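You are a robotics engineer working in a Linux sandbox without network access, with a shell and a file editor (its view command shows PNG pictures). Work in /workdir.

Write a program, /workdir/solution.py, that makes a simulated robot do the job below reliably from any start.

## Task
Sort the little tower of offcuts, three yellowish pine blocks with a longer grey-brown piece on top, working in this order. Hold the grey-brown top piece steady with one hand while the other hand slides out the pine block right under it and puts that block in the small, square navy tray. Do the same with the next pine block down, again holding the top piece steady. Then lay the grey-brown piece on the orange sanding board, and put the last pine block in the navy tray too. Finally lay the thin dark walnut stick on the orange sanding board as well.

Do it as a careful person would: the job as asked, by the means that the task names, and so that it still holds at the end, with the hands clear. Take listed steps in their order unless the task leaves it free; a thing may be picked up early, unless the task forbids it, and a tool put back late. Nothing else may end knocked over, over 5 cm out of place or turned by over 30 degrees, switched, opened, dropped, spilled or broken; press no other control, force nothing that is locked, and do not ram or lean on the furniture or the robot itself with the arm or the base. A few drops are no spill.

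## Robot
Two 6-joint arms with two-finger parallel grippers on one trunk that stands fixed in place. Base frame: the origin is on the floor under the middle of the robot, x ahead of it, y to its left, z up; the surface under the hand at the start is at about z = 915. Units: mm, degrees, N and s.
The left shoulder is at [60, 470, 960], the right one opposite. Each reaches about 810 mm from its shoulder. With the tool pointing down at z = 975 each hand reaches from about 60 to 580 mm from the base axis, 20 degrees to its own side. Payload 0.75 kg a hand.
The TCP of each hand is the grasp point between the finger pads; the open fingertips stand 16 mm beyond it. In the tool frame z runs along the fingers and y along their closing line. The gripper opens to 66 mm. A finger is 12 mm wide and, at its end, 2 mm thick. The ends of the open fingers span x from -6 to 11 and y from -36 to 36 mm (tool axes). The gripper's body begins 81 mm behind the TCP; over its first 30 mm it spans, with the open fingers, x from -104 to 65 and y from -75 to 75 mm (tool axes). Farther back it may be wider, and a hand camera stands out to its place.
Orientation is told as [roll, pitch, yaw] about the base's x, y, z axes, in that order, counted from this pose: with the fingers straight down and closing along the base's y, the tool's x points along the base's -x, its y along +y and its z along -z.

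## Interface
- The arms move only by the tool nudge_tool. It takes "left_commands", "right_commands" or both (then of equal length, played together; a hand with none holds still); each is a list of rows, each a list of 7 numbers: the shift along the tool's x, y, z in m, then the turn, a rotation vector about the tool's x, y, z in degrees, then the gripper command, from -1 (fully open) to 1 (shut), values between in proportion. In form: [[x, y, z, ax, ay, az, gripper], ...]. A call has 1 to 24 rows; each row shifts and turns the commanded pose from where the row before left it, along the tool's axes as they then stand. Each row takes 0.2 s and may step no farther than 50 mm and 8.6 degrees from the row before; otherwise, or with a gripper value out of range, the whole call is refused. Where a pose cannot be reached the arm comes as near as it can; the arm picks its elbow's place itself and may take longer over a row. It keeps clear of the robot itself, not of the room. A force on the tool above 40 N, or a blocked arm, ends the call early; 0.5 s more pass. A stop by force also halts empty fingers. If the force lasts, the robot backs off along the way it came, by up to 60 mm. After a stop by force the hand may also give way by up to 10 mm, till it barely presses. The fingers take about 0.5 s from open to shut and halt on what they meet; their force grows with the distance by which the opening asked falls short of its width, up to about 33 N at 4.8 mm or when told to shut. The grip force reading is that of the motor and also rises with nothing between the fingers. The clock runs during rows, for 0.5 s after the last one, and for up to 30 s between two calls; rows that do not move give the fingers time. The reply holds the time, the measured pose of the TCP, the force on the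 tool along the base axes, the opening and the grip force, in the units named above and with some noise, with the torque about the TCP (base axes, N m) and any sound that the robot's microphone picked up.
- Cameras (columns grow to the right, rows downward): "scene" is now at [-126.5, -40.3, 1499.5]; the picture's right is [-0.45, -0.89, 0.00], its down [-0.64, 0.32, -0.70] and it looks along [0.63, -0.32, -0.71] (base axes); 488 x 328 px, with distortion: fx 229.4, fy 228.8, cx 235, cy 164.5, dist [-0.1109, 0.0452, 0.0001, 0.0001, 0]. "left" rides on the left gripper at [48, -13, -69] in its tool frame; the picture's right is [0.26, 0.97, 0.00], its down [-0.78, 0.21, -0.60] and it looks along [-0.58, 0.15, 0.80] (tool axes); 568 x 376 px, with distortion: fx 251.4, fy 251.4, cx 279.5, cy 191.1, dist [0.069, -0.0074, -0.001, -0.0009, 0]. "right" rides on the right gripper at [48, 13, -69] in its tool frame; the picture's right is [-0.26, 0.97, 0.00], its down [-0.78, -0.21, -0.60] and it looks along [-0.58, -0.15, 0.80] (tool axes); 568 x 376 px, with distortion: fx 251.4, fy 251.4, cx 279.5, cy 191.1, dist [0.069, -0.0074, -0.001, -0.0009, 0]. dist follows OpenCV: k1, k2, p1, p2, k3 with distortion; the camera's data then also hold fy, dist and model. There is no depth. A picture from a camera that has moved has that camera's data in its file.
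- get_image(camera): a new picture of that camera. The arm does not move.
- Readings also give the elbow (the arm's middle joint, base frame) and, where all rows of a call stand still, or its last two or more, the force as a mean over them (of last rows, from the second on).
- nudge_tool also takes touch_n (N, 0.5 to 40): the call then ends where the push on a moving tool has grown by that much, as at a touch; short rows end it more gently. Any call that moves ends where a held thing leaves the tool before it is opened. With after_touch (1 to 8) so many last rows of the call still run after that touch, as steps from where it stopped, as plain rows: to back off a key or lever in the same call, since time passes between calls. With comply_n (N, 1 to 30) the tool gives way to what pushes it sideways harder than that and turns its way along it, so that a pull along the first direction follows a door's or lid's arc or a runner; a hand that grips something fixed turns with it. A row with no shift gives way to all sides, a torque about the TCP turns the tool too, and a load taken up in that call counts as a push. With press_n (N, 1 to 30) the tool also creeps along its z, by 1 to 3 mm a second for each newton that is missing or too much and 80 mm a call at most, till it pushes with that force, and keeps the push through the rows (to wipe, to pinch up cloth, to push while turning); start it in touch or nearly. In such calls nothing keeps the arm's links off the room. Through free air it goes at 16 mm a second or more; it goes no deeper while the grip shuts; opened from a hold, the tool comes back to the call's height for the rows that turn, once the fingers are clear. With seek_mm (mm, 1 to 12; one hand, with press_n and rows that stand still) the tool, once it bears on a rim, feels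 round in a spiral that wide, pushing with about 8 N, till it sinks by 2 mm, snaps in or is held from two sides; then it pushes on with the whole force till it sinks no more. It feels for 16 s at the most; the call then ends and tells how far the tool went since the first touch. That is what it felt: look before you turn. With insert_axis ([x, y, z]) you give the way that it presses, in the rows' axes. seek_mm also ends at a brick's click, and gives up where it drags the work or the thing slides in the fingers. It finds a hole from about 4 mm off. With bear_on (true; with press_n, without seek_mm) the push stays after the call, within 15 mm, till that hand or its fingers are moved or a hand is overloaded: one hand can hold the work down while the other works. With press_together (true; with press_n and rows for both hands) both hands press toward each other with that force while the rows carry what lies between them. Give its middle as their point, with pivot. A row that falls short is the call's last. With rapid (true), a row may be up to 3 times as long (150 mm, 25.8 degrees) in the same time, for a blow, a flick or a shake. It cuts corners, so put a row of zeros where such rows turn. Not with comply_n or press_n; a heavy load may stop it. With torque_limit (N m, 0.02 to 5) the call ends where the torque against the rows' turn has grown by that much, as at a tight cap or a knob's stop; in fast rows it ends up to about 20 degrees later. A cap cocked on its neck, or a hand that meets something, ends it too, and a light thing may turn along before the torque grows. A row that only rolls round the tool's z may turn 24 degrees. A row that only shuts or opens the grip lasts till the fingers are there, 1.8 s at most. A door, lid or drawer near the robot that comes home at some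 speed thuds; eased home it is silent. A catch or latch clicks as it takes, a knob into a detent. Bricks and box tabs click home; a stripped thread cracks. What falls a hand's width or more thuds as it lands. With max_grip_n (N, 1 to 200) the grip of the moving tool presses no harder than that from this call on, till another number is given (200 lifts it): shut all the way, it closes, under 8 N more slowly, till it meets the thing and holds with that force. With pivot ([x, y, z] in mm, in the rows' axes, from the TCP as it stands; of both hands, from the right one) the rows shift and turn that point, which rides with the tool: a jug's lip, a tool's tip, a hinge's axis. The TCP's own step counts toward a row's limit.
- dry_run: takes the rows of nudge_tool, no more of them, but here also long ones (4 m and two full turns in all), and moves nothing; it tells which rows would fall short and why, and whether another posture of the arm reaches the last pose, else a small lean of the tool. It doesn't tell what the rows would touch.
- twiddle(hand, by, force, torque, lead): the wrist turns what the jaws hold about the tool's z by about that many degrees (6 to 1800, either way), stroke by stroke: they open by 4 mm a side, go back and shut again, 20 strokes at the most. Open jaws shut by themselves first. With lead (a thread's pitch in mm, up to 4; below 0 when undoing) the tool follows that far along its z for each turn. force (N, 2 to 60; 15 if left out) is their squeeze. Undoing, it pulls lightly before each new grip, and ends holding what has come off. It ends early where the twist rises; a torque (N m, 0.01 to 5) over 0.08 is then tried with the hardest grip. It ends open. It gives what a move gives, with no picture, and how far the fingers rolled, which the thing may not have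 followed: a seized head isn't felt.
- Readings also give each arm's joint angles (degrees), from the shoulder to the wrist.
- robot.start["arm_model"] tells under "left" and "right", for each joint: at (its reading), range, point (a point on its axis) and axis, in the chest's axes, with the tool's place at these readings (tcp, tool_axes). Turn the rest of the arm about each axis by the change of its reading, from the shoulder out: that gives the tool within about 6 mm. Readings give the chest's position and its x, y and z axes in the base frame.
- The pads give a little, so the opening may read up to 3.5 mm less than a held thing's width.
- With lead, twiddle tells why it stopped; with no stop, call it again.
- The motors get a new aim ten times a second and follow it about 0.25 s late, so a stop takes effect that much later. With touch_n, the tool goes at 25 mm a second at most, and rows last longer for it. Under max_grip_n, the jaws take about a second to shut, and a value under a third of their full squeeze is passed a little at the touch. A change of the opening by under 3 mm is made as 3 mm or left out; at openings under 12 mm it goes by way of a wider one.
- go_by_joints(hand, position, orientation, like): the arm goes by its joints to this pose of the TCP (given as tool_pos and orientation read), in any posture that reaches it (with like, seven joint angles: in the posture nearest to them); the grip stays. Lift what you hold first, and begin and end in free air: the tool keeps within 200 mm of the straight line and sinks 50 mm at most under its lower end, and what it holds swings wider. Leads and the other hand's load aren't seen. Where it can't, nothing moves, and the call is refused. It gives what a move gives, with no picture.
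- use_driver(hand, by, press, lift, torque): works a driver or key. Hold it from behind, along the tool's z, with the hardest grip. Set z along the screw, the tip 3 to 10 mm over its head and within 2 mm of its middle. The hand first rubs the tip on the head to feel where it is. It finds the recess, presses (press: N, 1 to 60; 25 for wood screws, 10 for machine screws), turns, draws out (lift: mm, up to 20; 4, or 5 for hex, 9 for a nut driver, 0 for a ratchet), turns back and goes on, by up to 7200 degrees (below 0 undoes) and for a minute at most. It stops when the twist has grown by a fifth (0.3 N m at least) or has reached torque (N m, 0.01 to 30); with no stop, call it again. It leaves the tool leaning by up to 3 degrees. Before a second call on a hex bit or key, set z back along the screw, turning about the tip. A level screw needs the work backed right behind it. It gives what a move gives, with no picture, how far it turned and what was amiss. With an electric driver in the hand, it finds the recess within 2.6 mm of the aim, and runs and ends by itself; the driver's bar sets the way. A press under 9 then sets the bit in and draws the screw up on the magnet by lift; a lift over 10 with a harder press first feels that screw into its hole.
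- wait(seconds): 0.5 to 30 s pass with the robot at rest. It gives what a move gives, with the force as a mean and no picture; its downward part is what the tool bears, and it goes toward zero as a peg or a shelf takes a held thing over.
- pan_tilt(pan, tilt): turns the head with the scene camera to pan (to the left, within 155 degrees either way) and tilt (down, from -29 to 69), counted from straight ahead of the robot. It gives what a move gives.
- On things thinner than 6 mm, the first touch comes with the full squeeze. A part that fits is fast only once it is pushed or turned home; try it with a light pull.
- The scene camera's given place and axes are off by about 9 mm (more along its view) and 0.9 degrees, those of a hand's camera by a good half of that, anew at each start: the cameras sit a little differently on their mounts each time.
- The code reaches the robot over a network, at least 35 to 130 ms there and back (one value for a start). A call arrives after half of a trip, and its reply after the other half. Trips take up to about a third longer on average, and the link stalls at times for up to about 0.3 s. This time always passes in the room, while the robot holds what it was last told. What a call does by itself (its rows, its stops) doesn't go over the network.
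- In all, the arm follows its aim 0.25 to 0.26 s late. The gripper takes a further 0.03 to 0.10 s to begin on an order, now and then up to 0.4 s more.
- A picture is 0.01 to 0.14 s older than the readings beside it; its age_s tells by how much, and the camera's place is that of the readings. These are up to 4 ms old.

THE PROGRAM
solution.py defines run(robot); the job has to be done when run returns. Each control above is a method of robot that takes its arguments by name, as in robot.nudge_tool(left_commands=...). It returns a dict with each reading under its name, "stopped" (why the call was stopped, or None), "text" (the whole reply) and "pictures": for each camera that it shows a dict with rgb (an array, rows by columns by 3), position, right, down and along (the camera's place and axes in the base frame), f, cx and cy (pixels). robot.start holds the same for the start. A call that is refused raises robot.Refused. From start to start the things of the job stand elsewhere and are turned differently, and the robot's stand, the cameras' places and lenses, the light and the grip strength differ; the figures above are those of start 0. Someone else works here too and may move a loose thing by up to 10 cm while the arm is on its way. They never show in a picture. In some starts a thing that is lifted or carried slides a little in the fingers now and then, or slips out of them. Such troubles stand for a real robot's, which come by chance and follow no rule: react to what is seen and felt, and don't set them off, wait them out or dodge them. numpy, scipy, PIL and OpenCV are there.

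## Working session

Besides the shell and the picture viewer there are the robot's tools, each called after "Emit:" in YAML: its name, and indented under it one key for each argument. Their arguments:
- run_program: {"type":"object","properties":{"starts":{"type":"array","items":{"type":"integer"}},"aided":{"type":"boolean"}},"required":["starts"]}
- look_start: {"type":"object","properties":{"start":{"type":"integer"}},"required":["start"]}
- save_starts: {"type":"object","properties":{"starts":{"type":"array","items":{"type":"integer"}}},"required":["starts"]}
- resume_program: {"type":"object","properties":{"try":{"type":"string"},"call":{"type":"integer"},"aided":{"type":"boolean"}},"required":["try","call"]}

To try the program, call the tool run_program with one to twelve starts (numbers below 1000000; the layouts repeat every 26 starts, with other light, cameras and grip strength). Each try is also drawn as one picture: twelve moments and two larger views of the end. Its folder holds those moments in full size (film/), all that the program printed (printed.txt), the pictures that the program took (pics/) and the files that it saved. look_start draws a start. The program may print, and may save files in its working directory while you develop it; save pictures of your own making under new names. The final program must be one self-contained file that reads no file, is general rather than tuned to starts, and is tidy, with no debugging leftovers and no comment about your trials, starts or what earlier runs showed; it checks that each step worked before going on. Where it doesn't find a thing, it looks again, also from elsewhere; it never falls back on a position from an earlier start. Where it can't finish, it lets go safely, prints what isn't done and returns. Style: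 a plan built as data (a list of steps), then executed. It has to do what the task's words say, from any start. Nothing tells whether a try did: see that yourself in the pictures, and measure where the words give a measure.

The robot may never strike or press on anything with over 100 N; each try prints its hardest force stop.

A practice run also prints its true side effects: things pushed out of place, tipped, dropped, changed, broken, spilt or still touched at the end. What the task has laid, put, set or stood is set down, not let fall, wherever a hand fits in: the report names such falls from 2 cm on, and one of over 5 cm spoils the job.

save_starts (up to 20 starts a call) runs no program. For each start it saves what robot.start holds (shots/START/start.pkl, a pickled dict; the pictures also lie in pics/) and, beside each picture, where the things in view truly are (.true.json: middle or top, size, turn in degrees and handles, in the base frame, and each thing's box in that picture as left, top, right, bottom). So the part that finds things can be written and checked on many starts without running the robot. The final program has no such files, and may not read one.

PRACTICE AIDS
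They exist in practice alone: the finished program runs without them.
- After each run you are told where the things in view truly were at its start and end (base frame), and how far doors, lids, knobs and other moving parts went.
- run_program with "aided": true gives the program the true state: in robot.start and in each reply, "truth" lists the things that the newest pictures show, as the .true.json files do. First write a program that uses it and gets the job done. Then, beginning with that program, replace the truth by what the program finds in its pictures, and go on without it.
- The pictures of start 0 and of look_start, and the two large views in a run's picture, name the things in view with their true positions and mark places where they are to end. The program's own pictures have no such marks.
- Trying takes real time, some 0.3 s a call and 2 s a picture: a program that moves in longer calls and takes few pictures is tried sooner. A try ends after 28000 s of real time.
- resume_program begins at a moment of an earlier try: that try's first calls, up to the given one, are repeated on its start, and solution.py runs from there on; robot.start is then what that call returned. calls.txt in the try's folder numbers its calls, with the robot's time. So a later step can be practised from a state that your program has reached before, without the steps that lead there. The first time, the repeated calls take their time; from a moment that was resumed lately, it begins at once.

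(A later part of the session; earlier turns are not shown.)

View /workdir/v/scene0.png

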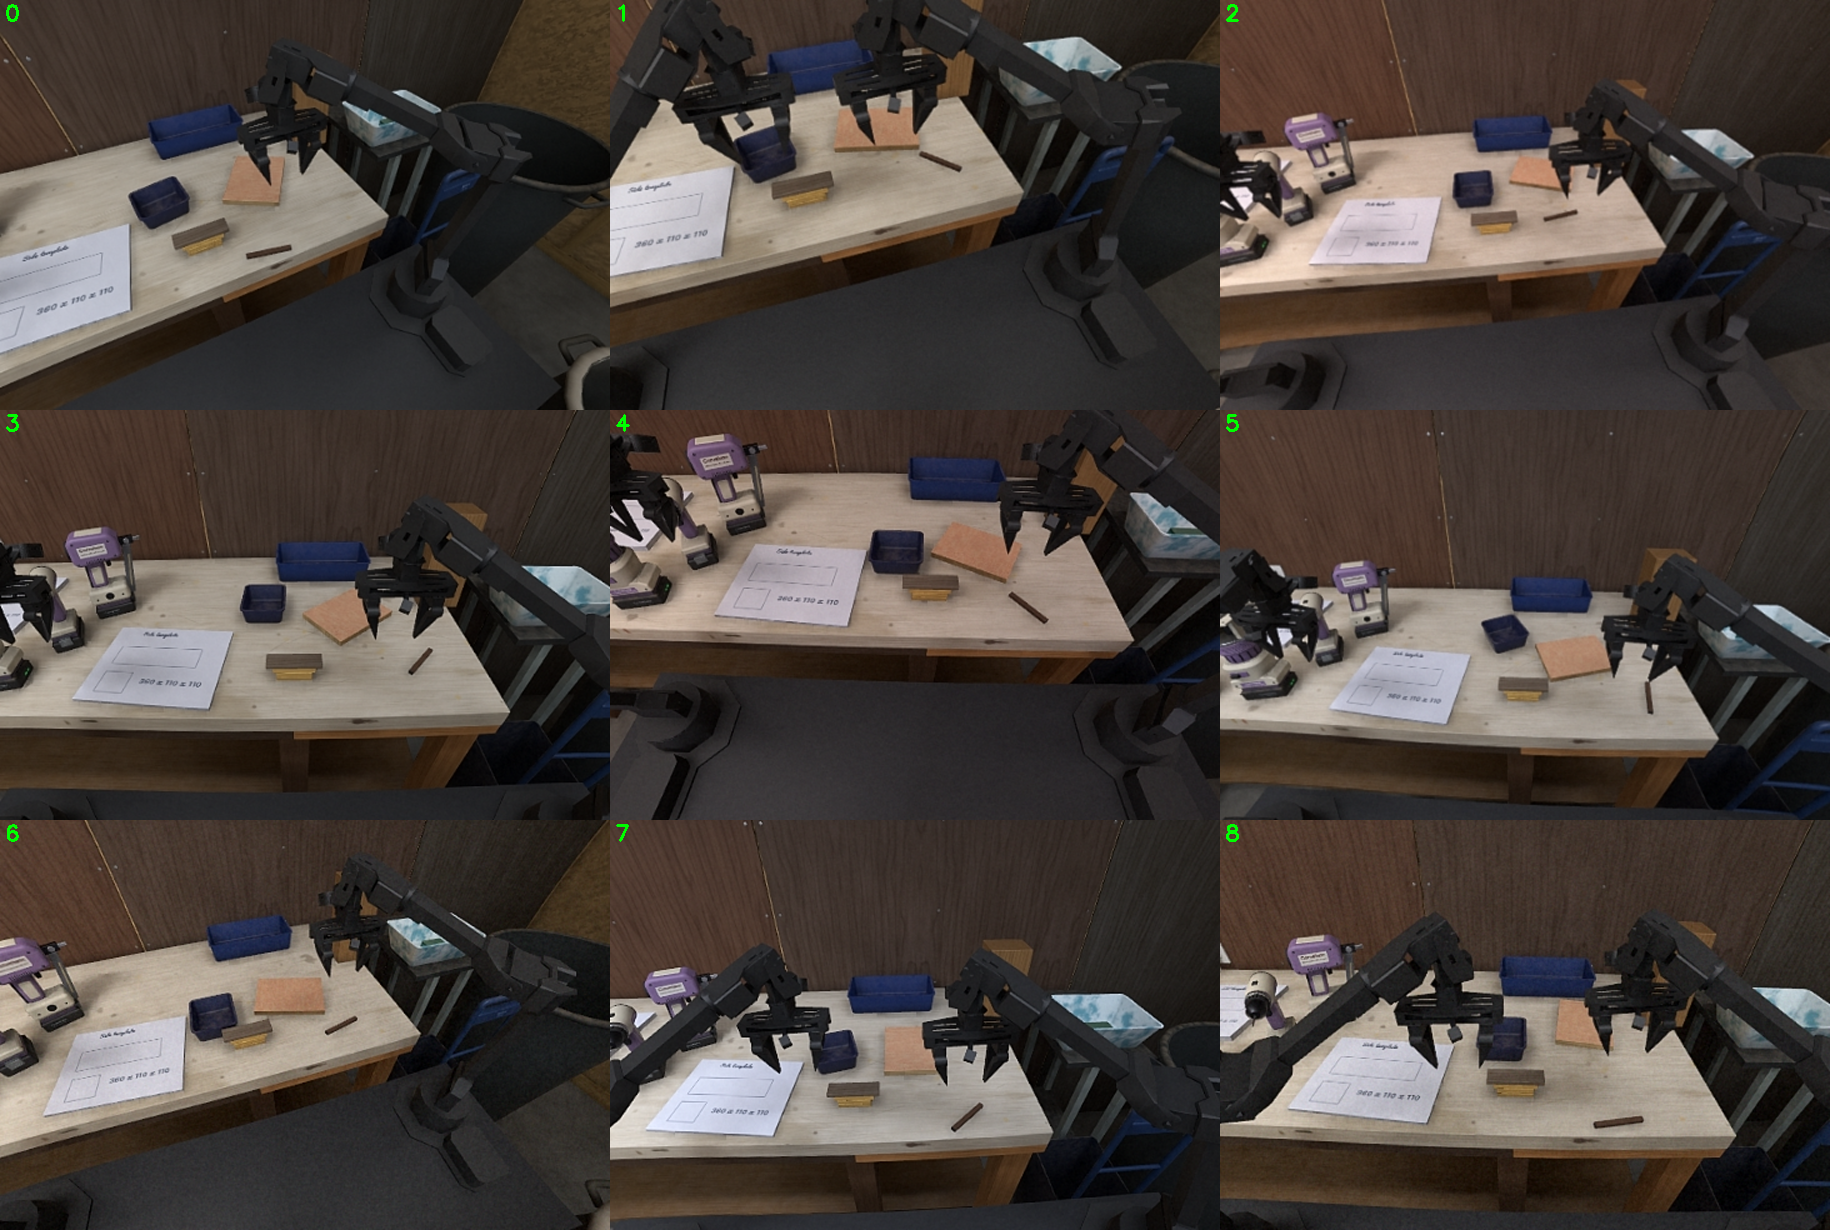

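```bash
cd /workdir; sed -n '216,400p' /tmp/o.txt | grep -v "pine\|None" | cut -c1-170
```

```text
     others: [('trim router', [350.0, 676.0, 1071.0]), ('cordless drill', [501.0, 584.0, 1048.0]), ('thin side template', [410.0, 292.0, 919.0]), ('brad nailer', [659.0, 
--- 24 [300.5, 469.9, 1157.6] [293.3, -199.1, 1157.2] [-24.4, 33.8] [-116.6  -41.1 1518.6]
    grey offcut [370.0, -50.0, 966.0] [130.0, 40.0, 12.0] -90.0 
    orange sanding board [580.0, -217.0, 924.0] [160.0, 215.0, 18.0] 65.0 
    short walnut trim [361.0, -243.0, 920.0] [110.0, 12.0, 10.0] -55.0 
     others: [('trim router', [350.0, 676.0, 1071.0]), ('cordless drill', [501.0, 584.0, 1048.0]), ('thin side template', [410.0, 292.0, 919.0]), ('brad nailer', [659.0, 
--- 25 [300.2, 469.8, 1157.8] [288.6, -204.2, 1157.3] [-6.7, 39.7] [-112.7  -11.1 1508.5]
    grey offcut [370.0, 0.0, 966.0] [130.0, 40.0, 12.0] -90.0 
    orange sanding board [578.0, -229.0, 924.0] [160.0, 215.0, 18.0] -140.0 
    short walnut trim [321.0, -240.0, 920.0] [110.0, 12.0, 10.0] 165.0 
     others: [('cordless drill', [501.0, 634.0, 1048.0]), ('trim router', [350.0, 726.0, 1071.0]), ('thin side template', [410.0, 342.0, 919.0]), ('brad nailer', [659.0, 
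--- 26 [300.5, 470.0, 1158.5] [311.5, -279.7, 1157.5] [-19.7, 38.1] [-116.4  -32.5 1511.3]
    grey offcut [370.0, -50.0, 966.0] [130.0, 40.0, 12.0] -90.0 
    orange sanding board [550.0, -256.0, 924.0] [160.0, 215.0, 18.0] -119.0 
    short walnut trim [282.0, -185.0, 920.0] [110.0, 12.0, 10.0] 79.0 
--- 27 [276.6, 88.7, 1155.4] [303.8, -182.6, 1157.1] [-15.1, 53.1] [-128.1  -21.2 1487.9]
    grey offcut [370.0, 50.0, 966.0] [130.0, 40.0, 12.0] -90.0 
    orange sanding board [557.0, -156.0, 924.0] [160.0, 215.0, 18.0] -14.0 
    short walnut trim [394.0, -275.0, 920.0] [110.0, 12.0, 10.0] 43.0 
    small navy tray [518.0, 129.0, 942.0] [130.0, 120.0, 55.0] -167.0 
--- 28 [300.4, 470.5, 1157.7] [258.1, -132.6, 1156.7] [0.7, 45.0] [-1.1660e+02  1.1000e+00  1.4999e+03]
    grey offcut [420.0, 0.0, 966.0] [130.0, 40.0, 12.0] -90.0 
    orange sanding board [670.0, -190.0, 924.0] [160.0, 215.0, 18.0] -20.0 
    short walnut trim [453.0, -205.0, 920.0] [110.0, 12.0, 10.0] -78.0 
--- 29 [300.5, 470.1, 1158.1] [258.4, -131.6, 1156.2] [2.5, 36.3] [-109.5    4.3 1514.3]
    grey offcut [420.0, 0.0, 966.0] [130.0, 40.0, 12.0] -90.0 
    orange sanding board [651.0, -159.0, 924.0] [160.0, 215.0, 18.0] 38.0 
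    short walnut trim [459.0, -321.0, 920.0] [110.0, 12.0, 10.0] -44.0 
--- 30 [300.6, 470.4, 1158.6] [308.0, -283.8, 1157.4] [-23.3, 48.4] [-127.3  -34.4 1494.7]
    grey offcut [370.0, -50.0, 966.0] [130.0, 40.0, 12.0] -90.0 
    orange sanding board [538.0, -190.0, 924.0] [160.0, 215.0, 18.0] -27.0 
    short walnut trim [338.0, -289.0, 920.0] [110.0, 12.0, 10.0] -140.0 
--- 31 [300.8, 469.8, 1157.9] [286.7, -208.5, 1157.2] [-13.9, 50.5] [-124.7  -20.4 1491.6]
    grey offcut [420.0, 0.0, 966.0] [130.0, 40.0, 12.0] -90.0 
    orange sanding board [582.0, -161.0, 924.0] [160.0, 215.0, 18.0] 15.0 
    short walnut trim [425.0, -346.0, 920.0] [110.0, 12.0, 10.0] 166.0 
--- 32 [300.8, 469.9, 1158.7] [306.1, -285.9, 1157.6] [-5.5, 46.1] [-118.1   -8.5 1498.3]
    grey offcut [370.0, -50.0, 966.0] [130.0, 40.0, 12.0] -90.0 
    orange sanding board [517.0, -211.0, 924.0] [160.0, 215.0, 18.0] 163.0 
    short walnut trim [348.0, -318.0, 920.0] [110.0, 12.0, 10.0] 104.0 
--- 33 [268.0, 112.0, 1156.3] [268.3, -110.5, 1156.3] [-10.6, 46.5] [-119.6  -16.3 1497.7]
    grey offcut [420.0, 100.0, 966.0] [130.0, 40.0, 12.0] -90.0 
    orange sanding board [623.0, -55.0, 924.0] [160.0, 215.0, 18.0] 90.0 
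    short walnut trim [357.0, -180.0, 920.0] [110.0, 12.0, 10.0] 130.0 
    small navy tray [593.0, 174.0, 942.0] [130.0, 120.0, 55.0] -165.0 
--- 34 [300.6, 470.4, 1158.1] [289.0, -204.7, 1157.4] [-5.5, 34.8] [-108.8   -9.5 1516.9]
    grey offcut [420.0, 0.0, 966.0] [130.0, 40.0, 12.0] -90.0 
    orange sanding board [694.0, -203.0, 924.0] [160.0, 215.0, 18.0] 81.0 
    short walnut trim [333.0, -225.0, 920.0] [110.0, 12.0, 10.0] -81.0 
--- 35 [300.4, 470.2, 1158.0] [276.2, -222.6, 1157.9] [-1.4, 40.6] [-112.7   -2.3 1507.1]
    grey offcut [370.0, -50.0, 966.0] [130.0, 40.0, 12.0] -90.0 
    orange sanding board [603.0, -256.0, 924.0] [160.0, 215.0, 18.0] 146.0 
    short walnut trim [392.0, -277.0, 920.0] [110.0, 12.0, 10.0] -103.0 
--- 36 [300.3, 470.0, 1158.3] [295.8, -295.8, 1157.9] [-12.1, 53.2] [-127.2  -17.  1487.6]
    grey offcut [370.0, -50.0, 966.0] [130.0, 40.0, 12.0] -90.0 
    orange sanding board [509.0, -239.0, 924.0] [160.0, 215.0, 18.0] -127.0 
    short walnut trim [293.0, -373.0, 920.0] [110.0, 12.0, 10.0] 152.0 
--- 37 [300.3, 469.5, 1158.2] [292.5, -200.2, 1156.6] [-8.6, 47.7] [-120.3  -13.1 1495.8]
    grey offcut [370.0, -50.0, 966.0] [130.0, 40.0, 12.0] -90.0 
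    orange sanding board [601.0, -202.0, 924.0] [160.0, 215.0, 18.0] -72.0 
    short walnut trim [374.0, -148.0, 920.0] [110.0, 12.0, 10.0] -173.0 
--- 38 [300.2, 470.2, 1158.2] [282.6, -213.3, 1157.4] [0.5, 50.0] [-1.2180e+02  7.0000e-01  1.4923e+03]
    grey offcut [370.0, 0.0, 966.0] [130.0, 40.0, 12.0] -90.0 
    orange sanding board [586.0, -224.0, 924.0] [160.0, 215.0, 18.0] -8.0 
    short walnut trim [399.0, -329.0, 920.0] [110.0, 12.0, 10.0] -168.0 
--- 39 [300.3, 470.2, 1158.4] [255.8, -137.1, 1156.6] [-23.9, 39.7] [-120.1  -38.5 1508.6]
    grey offcut [370.0, 0.0, 966.0] [130.0, 40.0, 12.0] -90.0 
    orange sanding board [617.0, -154.0, 924.0] [160.0, 215.0, 18.0] 106.0 
    short walnut trim [353.0, -126.0, 920.0] [110.0, 12.0, 10.0] 82.0 
```

Emit:
look_start:
  start: 22

```text
time: 0.0
left_tool_pos: [274.2, 94.6, 1156.2]
left_orientation: [0.5, 0.4, -0.1]
left_contact_force: [-0.7, 0.0, -0.5]
left_torque: [0.0, -0.02, 0.03]
left_width: 66.0
left_finger_force: 0.1
left_joint angles: [60.2, 22.6, 0.0, 39.2, 0.1, 118.9, 60.1]
left_elbow: [143.9, 322.0, 1213.9]
right_tool_pos: [257.3, -132.6, 1156.8]
right_orientation: [-0.5, 0.3, 0.1]
right_contact_force: [0.8, -0.4, 1.3]
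right_torque: [0.04, -0.01, 0.0]
right_width: 66.0
right_finger_force: 0.1
right_joint angles: [59.7, 10.8, 0.0, 57.0, 0.1, 112.7, 59.6]
right_elbow: [118.1, -370.9, 1243.0]
chest position: [-0.1, -0.0, 960.0]
chest axes: [[1.0, -0.0002, 0.0], [0.0002, 1.0, 0.0], [0.0, 0.0, 1.0]]
head pan, tilt: [-10.2, 39.4]
pictures: runs/003_start22/pics/000_scene.png, runs/003_start22/pics/000_right.png, runs/003_start22/pics/000_left.png
```

View /workdir/v/scene1.png

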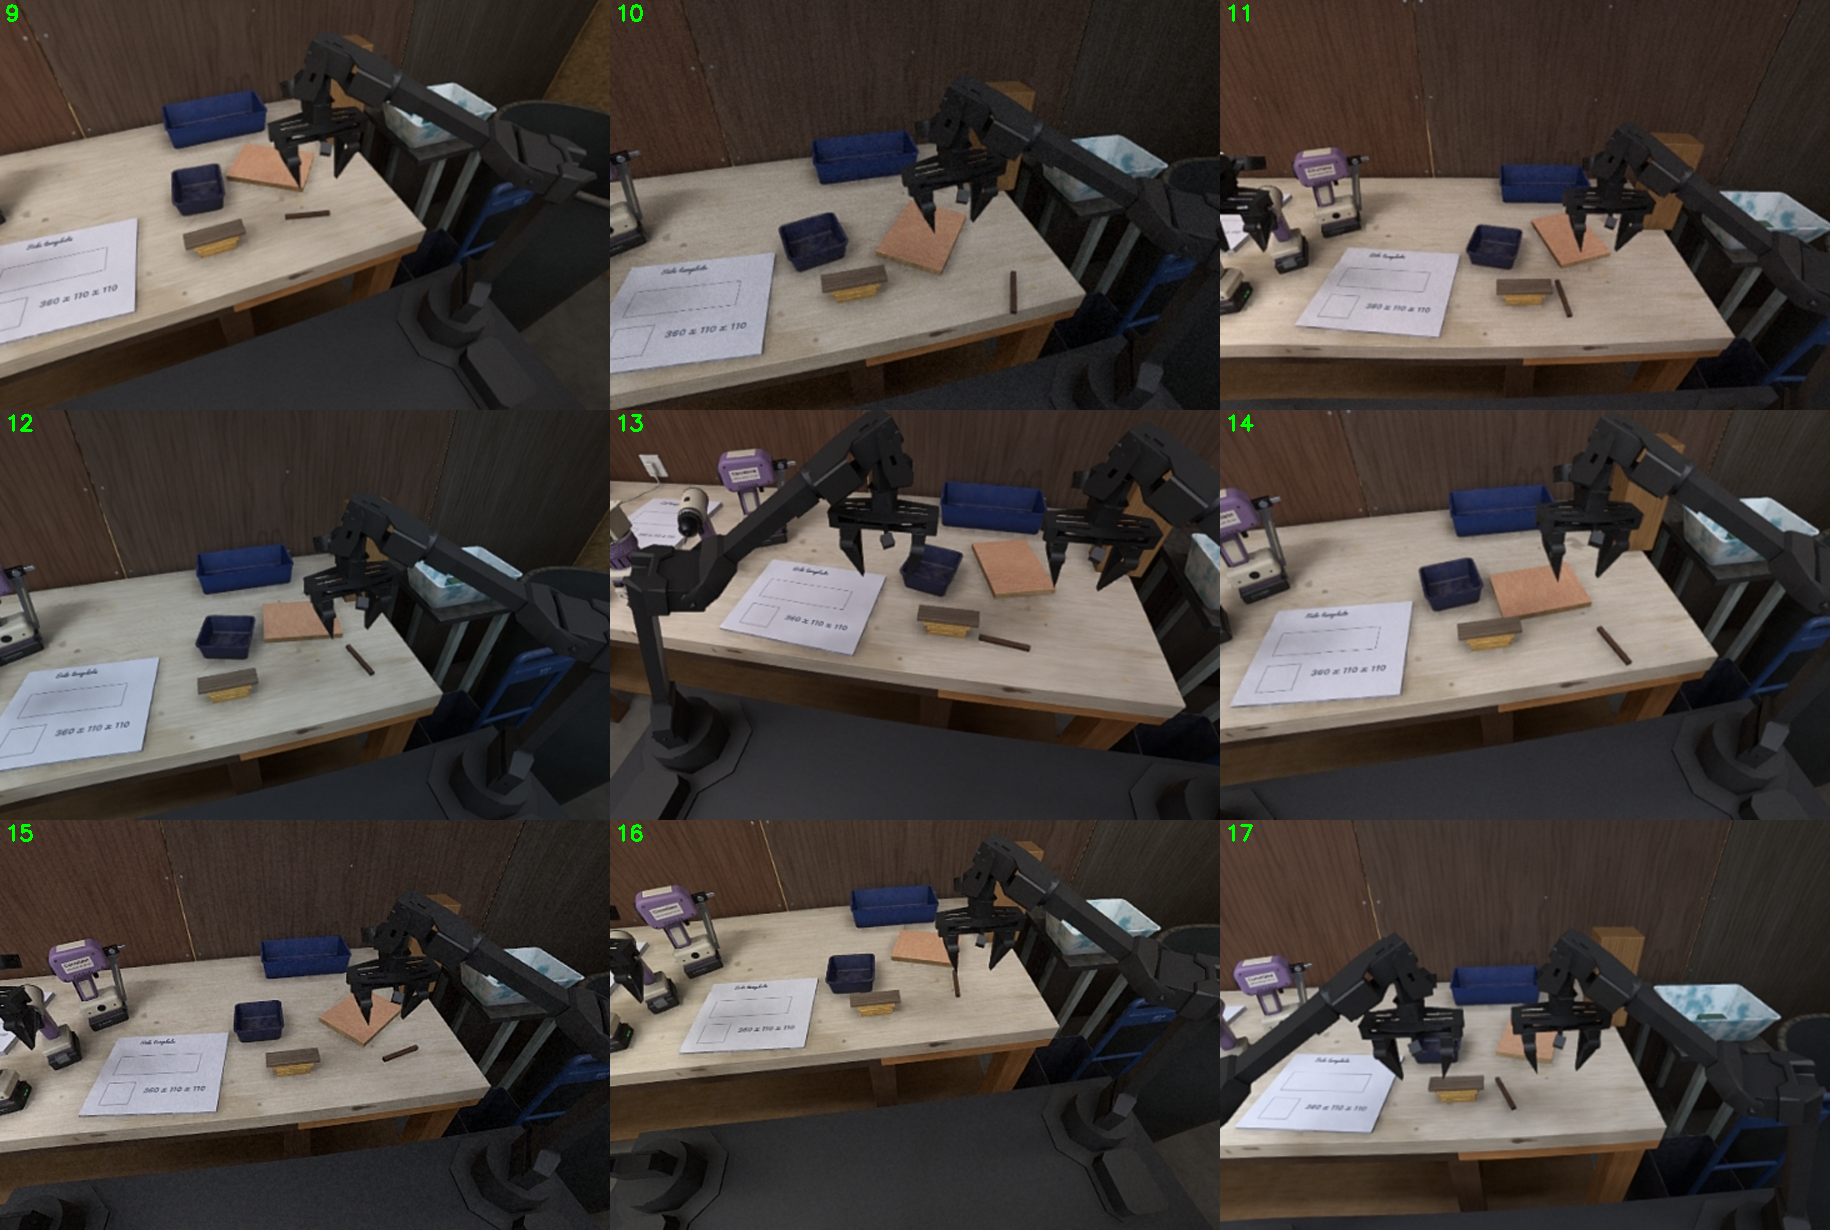

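```bash
cd /workdir; mkdir -p dev; cat > dev/base0.py <<'EOF'
import numpy as np, cv2, pickle, math
from scipy.spatial.transform import Rotation as Rot
R0=np.diag([-1.,1.,-1.])
def rot_of(o): return Rot.from_euler('xyz',o,degrees=True).as_matrix()@R0
def tool(az,tilt,roll=0):
    a,t=np.radians(az),np.radians(tilt)
    z=np.array([np.cos(a)*np.cos(t),np.sin(a)*np.cos(t),-np.sin(t)])
    y=np.array([-np.sin(a),np.cos(a),0.])
    R=np.column_stack([np.cross(y,z),y,z])
    return R@Rot.from_euler('z',roll,degrees=True).as_matrix()
class Arm:
    def __init__(s,robot,side):
        s.r=robot; s.side=side; s.last=robot.start
        s.cp,s.cR=s.meas(); s.g=-1
    def meas(s):
        return np.array(s.last[s.side+'_tool_pos']),rot_of(s.last[s.side+'_orientation'])
    def rows(s,p,R,step=30,ang=6,hold=0):
        p=np.array(p,float)
        rv=Rot.from_matrix(s.cR.T@R).as_rotvec()
        n=int(max(1,np.ceil(np.linalg.norm(p-s.cp)/step),np.ceil(np.degrees(np.linalg.norm(rv))/ang)))
        out=[];Rk=s.cR
        for k in range(n):
            d=Rk.T@((p-s.cp)/n)/1000
            out.append([*map(float,d),*map(float,np.degrees(rv)/n),float(s.g)])
            Rk=Rk@Rot.from_rotvec(rv/n).as_matrix()
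        s.cp,s.cR=p,R
        return out+[[0,0,0,0,0,0,float(s.g)]]*hold
    def go(s,p,R=None,step=30,hold=0,**kw):
        R=s.cR if R is None else R
        rows=s.rows(p,R,step=step,hold=hold)
        for i in range(0,len(rows),24):
            s.last=s.r.nudge_tool(**{s.side+'_commands':rows[i:i+24]},**kw)
        m,M=s.meas()
        print(s.side,'t',s.last['time'],'cmd',np.round(s.cp,1),'err',np.round(m-s.cp,1),'rot',np.round(Rot.from_matrix(M@s.cR.T).as_rotvec(degrees=True),1),'F',s.last[s.side+'_contact_force'],'w',s.last[s.side+'_width'],s.last['stopped'],list(s.last.get('pictures',{})))
        return s.last
EOF
cat > dev/e1.py <<'EOF'
def run(robot):
    L=Arm(robot,'left');R=Arm(robot,'right')
    print([k for k in dir(robot) if not k.startswith('_')])
    r=R.go(R.cp); print(r['text']); print([k for k in r])
    R.go(R.cp);R.go(R.cp)
    R.go(R.cp+[0,0,30]); R.go(R.cp); R.go(R.cp+[0,0,-30]); R.go(R.cp)
    for k in range(6): R.go(R.cp+[0,0,2])
    for k in range(6): R.go(R.cp+[0,0,-2])
    for k in range(6): R.go(R.cp+[2,0,0])
    for k in range(6): R.go(R.cp+[-2,0,0])
    L.go([300,400,1200]); L.go([370,150,1130],tool(-90,35))
    R.go([370,-150,1130],tool(90,35))
    r=robot.pan_tilt(pan=0,tilt=42); print(r['text'])
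    for c in ['scene','left','right']:
        r=robot.get_image(camera=c)
    print(r['text']); print([k for k in r])
    d=robot.dry_run(left_commands=[[0,0,0.4,0,0,0,-1]]); print(d)
    R.go([370,-60,1130],tool(90,35))
    L.go([330,120,1130],tool(-90,35))
    for c in ['scene','left','right']:
        r=robot.get_image(camera=c)
EOF
cat dev/base0.py dev/e1.py > solution.py
```

```text
(no output)
```

Emit:
run_program:
  starts: [0]
  aided: true

```text
start 0: the program ran to its end; ended at 38 s after 44 calls; force stops 0; side effects: none; picture: runs/004_start0/film.png
truly, at the start (base frame, mm): grey offcut middle [370.0, -50.0, 966.0], turned -90.0 degrees; pine offcut middle [370.0, -50.0, 951.0], turned -90.0 degrees; pine offcut middle [370.0, -50.0, 934.0], turned -90.0 degrees; orange sanding board middle [550.0, -256.0, 924.0], turned -119.0 degrees; pine offcut middle [370.0, -50.0, 921.0], turned -90.0 degrees; short walnut trim middle [282.0, -185.0, 920.0], turned 79.0 degrees; drill chuck middle [422.0, 542.0, 1100.0], turned to 0.0 degrees (shut 0.0, open 360.0); trim router middle [350.0, 676.0, 1071.0], turned -78.0 degrees; router switch middle [297.0, 682.0, 1023.0], slid to 0.0 (shut 0.0, open 12.0); cordless drill middle [501.0, 584.0, 1048.0], turned 28.0 degrees; pack two release button middle [463.0, 564.0, 948.0], slid to -0.0 (shut 0.0, open 4.0); battery pack middle [350.0, 676.0, 940.0], turned -78.0 degrees; thin side template middle [410.0, 292.0, 919.0], turned -94.0 degrees; battery pack middle [510.0, 589.0, 940.0], turned 28.0 degrees; brad nailer middle [659.0, 490.0, 1072.0], turned 115.0 degrees; nailer trigger middle [660.0, 488.0, 1081.0], slid to -0.0 (shut 0.0, open 7.0)
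truly, at the end (base frame, mm): grey offcut middle [370.0, -50.0, 966.0], turned -90.0 degrees; pine offcut middle [370.0, -50.0, 951.0], turned -90.0 degrees; small navy tray top [545.0, 24.0, 918.0], turned 101.0 degrees; pine offcut middle [370.0, -50.0, 934.0], turned -90.0 degrees; orange sanding board middle [550.0, -256.0, 924.0], turned -119.0 degrees; pine offcut middle [370.0, -50.0, 921.0], turned -90.0 degrees; short walnut trim middle [282.0, -185.0, 920.0], turned 79.0 degrees; thin side template middle [410.0, 292.0, 919.0], turned -94.0 degrees; small navy tray middle [545.0, 24.0, 942.0], turned 101.0 degrees; drill chuck middle [422.0, 542.0, 1100.0], turned to 0.0 degrees (shut 0.0, open 360.0)
truly, parts that move: drill chuck turns from 0 (shut) to 360 (open) degrees: 0 at the start, 0 to 0 on the way, 0 at the end; router switch slides from 0 (shut) to 12 (open) mm: 0 at the start, 0 to 0 on the way, 0 at the end; pack two release button slides from 0 (shut) to 4 (open) mm: -0 at the start, -0 to -0 on the way, -0 at the end; nailer trigger slides from 0 (shut) to 7 (open) mm: -0 at the start, -0 to -0 on the way, -0 at the end; nailer safety nose slides from 0 (shut) to 6 (open) mm: -0 at the start, -0 to -0 on the way, -0 at the end; drill trigger slides from 0 (shut) to 8 (open) mm: -0 at the start, -0 to -0 on the way, -0 at the end
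[100.2, -449.7, 1262.8]
chest position: [0.1, -0.0, 960.2]
chest axes: [[1.0, 0.0, 0.0], [0.0, 1.0, 0.0], [0.0, 0.0, 1.0]]
head pan, tilt: [0.1, 42.0]
taken
['stopped', 'text', 'taken', 'truth', 'pictures']
{'stopped': None, 'text': 'every row is in reach', 'every row is in reach': '', 'truth': [{'name': 'grey offcut', 'centre': [370.0, -50.0, 966.0], 'size': [130.0, 40.0, 12.0], 'yaw': -90.0, 'tilt': 0, 'foot_top_z': [960.0, 972.0]}, {'name': 'pine offcut', 'centre': [370.0, -50.0, 951.0], 'size': [100.0, 30.0, 18.0], 'yaw': -90.0, 'tilt': 0, 'foot_top_z': [942.0, 960.0]}, {'name': 'small navy tray', 'top': [545.0, 24.0, 918.0], 'size': [106.0, 96.0], 'yaw': 101.0}, {'name': 'pine offcut', 'centre': [370.0, -50.0, 934.0], 'size': [85.0, 30.0, 15.0], 'yaw': -90.0, 'tilt': 0, 'foot_top_z': [927.0, 942.0]}, {'name': 'orange sanding board', 'centre': [550.0, -256.0, 924.0], 'size': [160.0, 215.0, 18.0], 'yaw': -119.0, 'tilt': 0, 'foot_top_z': [915.0, 933.0]}, {'name': 'pine offcut', 'centre': [370.0, -50.0, 921.0], 'size': [85.0, 30.0, 12.0], 'yaw': -90.0, 'tilt': 0, 'foot_top_z': [915.0, 927.0]}, {'name': 'short walnut trim', 'centre': [282.0, -185.0, 920.0], 'size': [110.0, 12.0, 10.0], 'yaw': 79.0, 'tilt': 0, 'foot_top_z': [915.0, 925.0]}, {'name': 'thin side template', 'centre': [410.0, 292.0, 919.0], 'size': [330.0, 260.0, 9.0], 'yaw': -94.0, 'tilt': 0, 'foot_top_z': [915.0, 924.0]}, {'name': 'small navy tray', 'centre': [545.0, 24.0, 942.0], 'size': [130.0, 120.0, 55.0], 'yaw': 101.0, 'tilt': 0, 'foot_top_z': [915.0, 970.0]}, {'name': 'drill chuck', 'centre': [422.0, 542.0, 1100.0], 'moves': 'turns', 'axis': [-0.88, -0.47, 0.0], 'pivot': [422.0, 542.0, 1100.0], 'now': 0.0, 'shut_open': [0.0, 360.0]}, {'name': 'nailer safety nose', 'centre': [700.0, 402.0, 1136.0], 'moves':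 'slides', 'axis': [-0.42, 0.91, 0.0], 'now': -0.0, 'shut_open': [0.0, 6.0]}, {'name': 'drill trigger', 'centre': [483.0, 574.0, 1055.0], 'handles': [[476.0, 571.0, 1055.0]], 'moves': 'slides', 'axis': [0.88, 0.47, 0.0], 'now': -0.0, 'shut_open': [0.0, 8.0]}, {'name': 'nailer trigger', 'centre': [660.0, 488.0, 1081.0], 'handles': [[663.0, 481.0, 1081.0]], 'moves': 'slides', 'axis': [-0.42, 0.91, 0.0], 'now': -0.0, 'shut_open': [0.0, 7.0]}], 'pictures': {}}
right t 36.4 cmd [ 370.  -60. 1130.] err [-2.5 -4.  -0.3] rot [-0.2  0.1  0.1] F [-12.8, -10.5, -6.9] w 66.1 None []
left t 37.3 cmd [ 330.  120. 1130.] err [  6.2  -1.9 -11.1] rot [ 1.2  0.8 -0.1] F [14.8, -8.7, 4.2] w 66.1 None []
```

```bash
cd /workdir; ls runs/004_start0 runs/004_start0/pics runs/004_start0/film; cut -c1-260 runs/004_start0/printed.txt | head -90; head -8 runs/004_start0/calls.txt | cut -c1-200
```

```text
runs/004_start0:
calls.txt
film
film.png
pics
printed.txt
solution.py

runs/004_start0/film:
00_0s.png
01_5s.png
02_11s.png
03_11s.png
04_16s.png
05_22s.png
06_29s.png
07_35s.png
08_35s.png
09_35s.png
10_37s.png
11_38s.png

runs/004_start0/pics:
000_left.json
000_left.png
000_right.json
000_right.png
000_scene.json
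000_scene.png
042_scene.json
042_scene.png
043_left.json
043_left.png
044_right.json
044_right.png
048_scene.json
048_scene.png
049_left.json
049_left.png
050_right.json
050_right.png
['Refused', 'start']
right t 0.8 cmd [ 272.6 -226.5 1157.5] err [0. 0. 0.] rot [ 0.1  0.1 -0.1] F [-2.2, -1.0, -1.4] w 66.1 None []
time: 0.8
left_tool_pos: [300.1, 470.4, 1158.4]
left_orientation: [0.3, 0.3, 0.2]
left_contact_force: [1.5, 0.6, 0.6]
left_mean force: [0.56, 0.57, 0.59]
left_torque: [-0.09, -0.01, -0.05]
left_width: 66.1
left_finger_force: 0.0
left_joint angles: [0.1, -19.3, 0.0, 90.8, -0.3, 108.9, 0.1]
left_elbow: [17.1, 470.0, 1263.0]
right_tool_pos: [272.6, -226.5, 1157.5]
right_orientation: [-0.2, 0.4, -0.1]
right_contact_force: [-2.2, -1.0, -1.4]
right_mean force: [-1.08, -0.41, -1.2]
right_torque: [-0.08, -0.02, -0.05]
right_width: 66.1
right_finger_force: 0.1
right_joint angles: [48.7, -3.8, 0.0, 75.5, 0.2, 108.7, 48.8]
right_elbow: [86.2, -440.0, 1263.1]
right joints allow a turn about the tool's z of: [120.0, -220.0]
chest position: [0.1, -0.0, 960.2]
chest axes: [[1.0, 0.0, 0.0], [0.0, 1.0, 0.0], [0.0, 0.0, 1.0]]
head pan, tilt: [-26.6, 45.3]
['stopped', 'text', 'time', 'left_tool_pos', 'left_orientation', 'left_contact_force', 'left_mean force', 'left_torque', 'left_width', 'left_finger_force', 'left_joint angles', 'left_elbow', 'right_tool_pos', 'right_orientation', 'right_contact_force', 'right_
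right t 1.6 cmd [ 272.6 -226.5 1157.5] err [0.1 0.  0. ] rot [ 0.1  0.1 -0.1] F [-1.5, -1.1, -1.3] w 66.1 None []
right t 2.3 cmd [ 272.6 -226.5 1157.5] err [0.1 0.  0. ] rot [ 0.1  0.1 -0.1] F [-1.4, -0.1, -0.1] w 66.1 None []
right t 3.1 cmd [ 272.6 -226.5 1187.5] err [-2.1 -2.4 -0.1] rot [ 0.4 -0.1 -0. ] F [-9.3, -10.2, -14.7] w 66.1 None []
right t 3.9 cmd [ 272.6 -226.5 1187.5] err [-1.7 -2.2  0.8] rot [ 0.3 -0.1 -0. ] F [-9.5, -10.8, -15.9] w 66.1 None []
right t 4.6 cmd [ 272.6 -226.5 1157.5] err [ 2.5  2.7 -3.7] rot [-0.6  0.7 -0.1] F [10.9, 13.5, 11.5] w 66.1 None []
right t 5.4 cmd [ 272.6 -226.5 1157.5] err [ 2.3  2.2 -4.6] rot [-0.6  0.7 -0.1] F [11.5, 13.0, 11.9] w 66.1 None []
right t 6.2 cmd [ 272.6 -226.5 1159.5] err [ 2.2  2.2 -6.6] rot [-0.6  0.7 -0.1] F [1.5, 1.9, -3.9] w 66.1 None []
right t 6.9 cmd [ 272.6 -226.5 1161.5] err [ 1.6  1.5 -7.4] rot [-0.6  0.7 -0.1] F [-2.6, -2.7, -10.9] w 66.1 None []
right t 7.7 cmd [ 272.6 -226.5 1163.5] err [ 1.3  1.1 -6.4] rot [-0.5  0.7 -0.1] F [-2.7, -3.4, -11.9] w 66.1 None []
right t 8.5 cmd [ 272.6 -226.5 1165.5] err [ 1.   0.7 -4.9] rot [-0.4  0.5 -0.1] F [-3.0, -5.2, -12.0] w 66.1 None []
right t 9.3 cmd [ 272.6 -226.5 1167.5] err [ 0.3  0.2 -4.6] rot [-0.4  0.5 -0.1] F [-4.9, -5.7, -13.2] w 66.1 None []
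right t 10.1 cmd [ 272.6 -226.5 1169.5] err [ 0.3  0.2 -3.8] rot [-0.2  0.3 -0.1] F [-5.6, -6.8, -12.4] w 66.1 None []
right t 10.9 cmd [ 272.6 -226.5 1167.5] err [ 0.4  0.2 -1.6] rot [-0.2  0.3 -0.1] F [-0.3, -0.1, -1.6] w 66.1 None []
right t 11.6 cmd [ 272.6 -226.5 1165.5] err [0.8 0.6 0.4] rot [ 0.   0.2 -0.1] F [6.0, 8.5, 10.8] w 66.1 None []
right t 12.4 cmd [ 272.6 -226.5 1163.5] err [ 1.1  0.8 -0.2] rot [-0.1  0.2 -0.1] F [6.8, 7.5, 11.5] w 66.1 None []
right t 13.2 cmd [ 272.6 -226.5 1161.5] err [ 1.6  1.2 -2.1] rot [-0.2  0.4 -0.1] F [9.7, 10.3, 11.8] w 66.1 None []
right t 13.9 cmd [ 272.6 -226.5 1159.5] err [ 1.8  1.6 -3. ] rot [-0.4  0.5 -0.1] F [10.5, 11.5, 12.0] w 66.1 None []
right t 14.7 cmd [ 272.6 -226.5 1157.5] err [ 2.   1.8 -3.4] rot [-0.5  0.6 -0.1] F [9.6, 10.9, 12.0] w 66.1 None []
right t 15.4 cmd [ 274.6 -226.5 1157.5] err [ 0.7  1.4 -3.5] rot [-0.5  0.6 -0.2] F [4.9, 7.5, 4.6] w 66.1 None []
right t 16.4 cmd [ 276.6 -226.5 1157.5] err [-0.7  0.7 -3.3] rot [-0.4  0.5 -0.2] F [-2.2, -0.6, -4.8] w 66.1 None []
right t 17.2 cmd [ 278.6 -226.5 1157.5] err [-1.4 -0.3 -3.1] rot [-0.4  0.5 -0.2] F [-5.0, -3.4, -6.8] w 66.1 None []
right t 17.9 cmd [ 280.6 -226.5 1157.5] err [-1.8 -1.1 -1.1] rot [-0.1  0.2 -0.1] F [-8.0, -8.4, -12.1] w 66.1 None []
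right t 18.7 cmd [ 282.6 -226.5 1157.5] err [-2.1 -1.7 -0.1] rot [ 0.1  0.1 -0.1] F [-9.3, -9.4, -12.6] w 66.1 None []
right t 19.5 cmd [ 284.6 -226.5 1157.5] err [-2.3 -1.7  0.7] rot [ 0.2 -0.  -0.1] F [-10.3, -9.4, -13.8] w 66.1 None []
right t 20.2 cmd [ 282.6 -226.5 1157.5] err [-0.4 -1.4  0.8] rot [ 0.2  0.  -0. ] F [-2.3, -4.0, -1.7] w 66.1 None []
right t 21.0 cmd [ 280.6 -226.5 1157.5] err [ 0.6 -0.5  0.5] rot [0.2 0.  0.1] F [2.9, 1.6, 3.2] w 66.1 None []
right t 21.8 cmd [ 278.6 -226.5 1157.5] err [1.3 0.6 0.3] rot [0.2 0.  0.1] F [7.2, 6.8, 9.1] w 66.1 None []
right t 22.5 cmd [ 276.6 -226.5 1157.5] err [ 2.3  1.  -0.7] rot [0.  0.2 0. ] F [9.2, 8.8, 10.0] w 66.1 None []
right t 23.3 cmd [ 274.6 -226.5 1157.5] err [ 2.6  1.7 -2.4] rot [-0.2  0.4  0. ] F [9.3, 10.0, 12.2] w 66.1 None []
right t 24.1 cmd [ 272.6 -226.5 1157.5] err [ 3.2  1.7 -4.4] rot [-0.6  0.6  0. ] F [12.6, 11.7, 13.4] w 66.1 None []
left t 25.2 cmd [ 300.  400. 1200.] err [-1.1  1.4 -0.5] rot [ 0.2 -0.4  0.1] F [-9.3, 2.8, -12.6] w 66.1 None []
left t 29.4 cmd [ 370.  150. 1130.] err [-1.9  3.  -2.3] rot [0.9 0.  0.2] F [-10.8, 7.8, -4.5] w 66.1 None []
right t 33.6 cmd [ 370. -150. 1130.] err [-1.7 -2.6 -0.9] rot [-0.3  0.  -0.4] F [-13.2, -4.2, -8.8] w 66.1 None []
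time: 34.9
left_tool_pos: [368.9, 151.9, 1128.5]
left_orientation: [0.5, -54.3, -90.3]
left_contact_force: [-7.8, 4.8, -1.5]
left_torque: [0.19, 0.09, -0.21]
left_width: 66.1
left_finger_force: 0.0
left_joint angles: [26.8, -2.6, 0.0, 95.9, 52.2, 66.3, -76.6]
left_elbow: [101.0, 449.0, 1261.9]
right_tool_pos: [368.6, -152.5, 1129.5]
right_orientation: [-0.1, -54.9, 89.9]
right_contact_force: [-13.1, -4.6, -7.1]
right_torque: [-0.01, -0.27, -0.35]
right_width: 66.1
right_finger_force: 0.0
right_joint angles: [26.6, -2.8, 0.0, 96.3, 52.9, 66.2, -76.9]
right_elbow: [100.2, -449.7, 1262.8]
chest position: [0.1, -0.0, 960.2]
chest axes: [[1.0, 0.0, 0.0], [0.0, 1.0, 0.0], [0.0, 0.0, 1.0]]
head pan, tilt: [0.1, 42.0]
taken
['stopped', 'text', 'taken', 'truth', 'pictures']
{'stopped': None, 'text': 'every row is in reach', 'every row is in reach': '', 'truth': [{'name': 'grey offcut', 'centre': [370.0, -50.0, 966.0], 'size': [130.0, 40.0, 12.0], 'yaw': -90.0, 'tilt': 0, 'foot_top_z': [960.0, 972.0]}, {'name': 'pine offcut', 'cen
right t 36.4 cmd [ 370.  -60. 1130.] err [-2.5 -4.  -0.3] rot [-0.2  0.1  0.1] F [-12.8, -10.5, -6.9] w 66.1 None []
left t 37.3 cmd [ 330.  120. 1130.] err [  6.2  -1.9 -11.1] rot [ 1.2  0.8 -0.1] F [14.8, -8.7, 4.2] w 66.1 None []
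1 0.8 s nudge_tool
2 1.6 s nudge_tool
3 2.3 s nudge_tool
4 3.1 s nudge_tool
5 3.9 s nudge_tool
6 4.6 s nudge_tool
7 5.4 s nudge_tool
8 6.2 s nudge_tool
```

View /workdir/runs/004_start0/film.png

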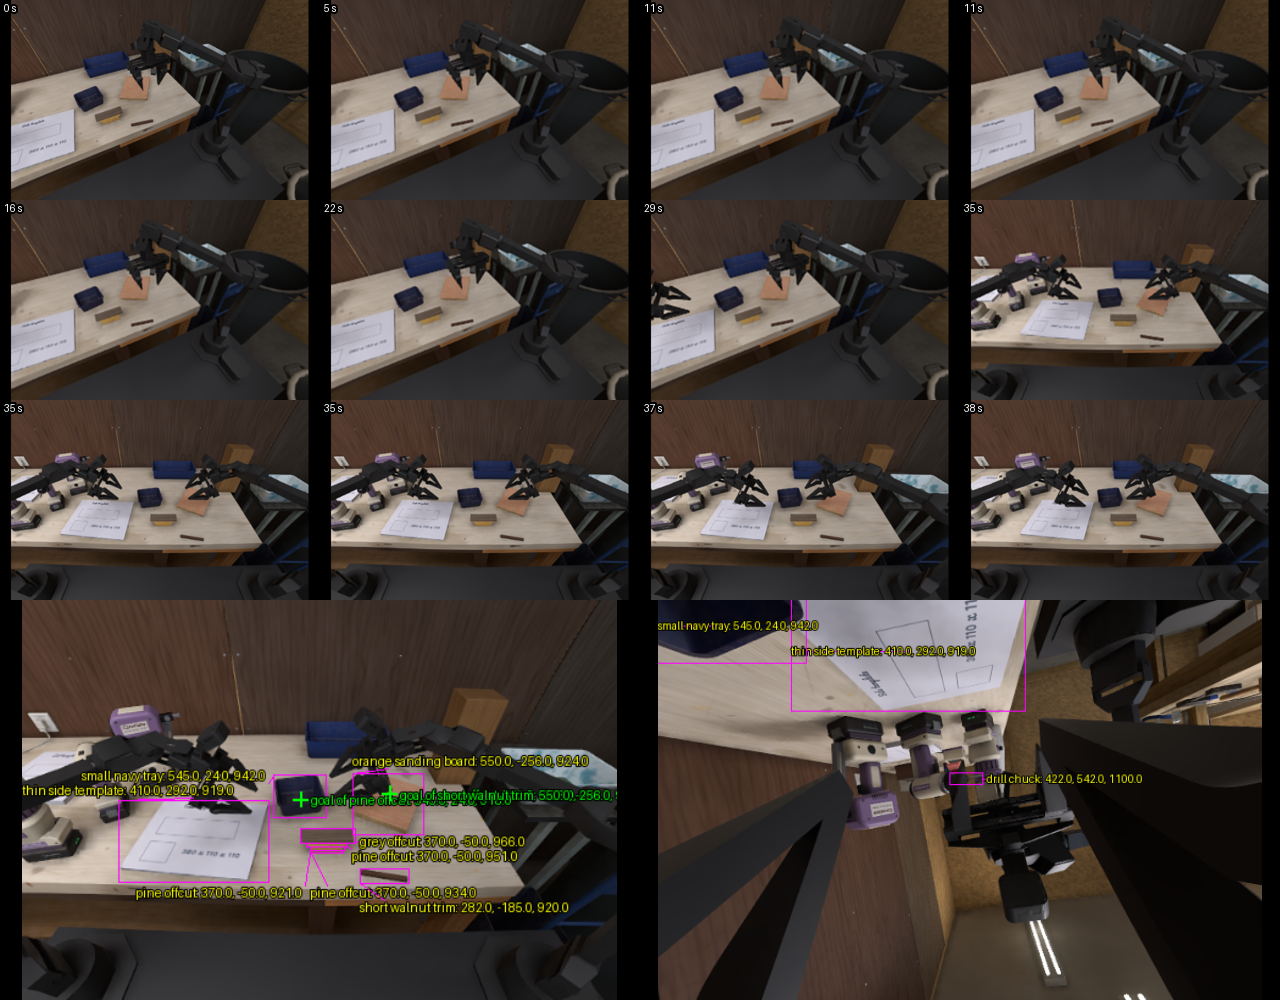

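```bash
cd /workdir; python3 -c "
import cv2,numpy as np
p='runs/004_start0/pics/'
g=lambda im:(255*(im/255.)**0.55).astype('uint8')
a=[cv2.resize(g(cv2.imread(p+n)),None,fx=1.6,fy=1.6,interpolation=cv2.INTER_CUBIC) for n in ['049_left.png','050_right.png']]
s=cv2.resize(g(cv2.imread(p+'048_scene.png'))[40:190,110:410],(a[0].shape[1]*2,a[0].shape[1]),interpolation=cv2.INTER_CUBIC)
cv2.imwrite('v/a.png',np.vstack([np.hstack(a),s[100:750]]))
"
```

```text
(no output)
```

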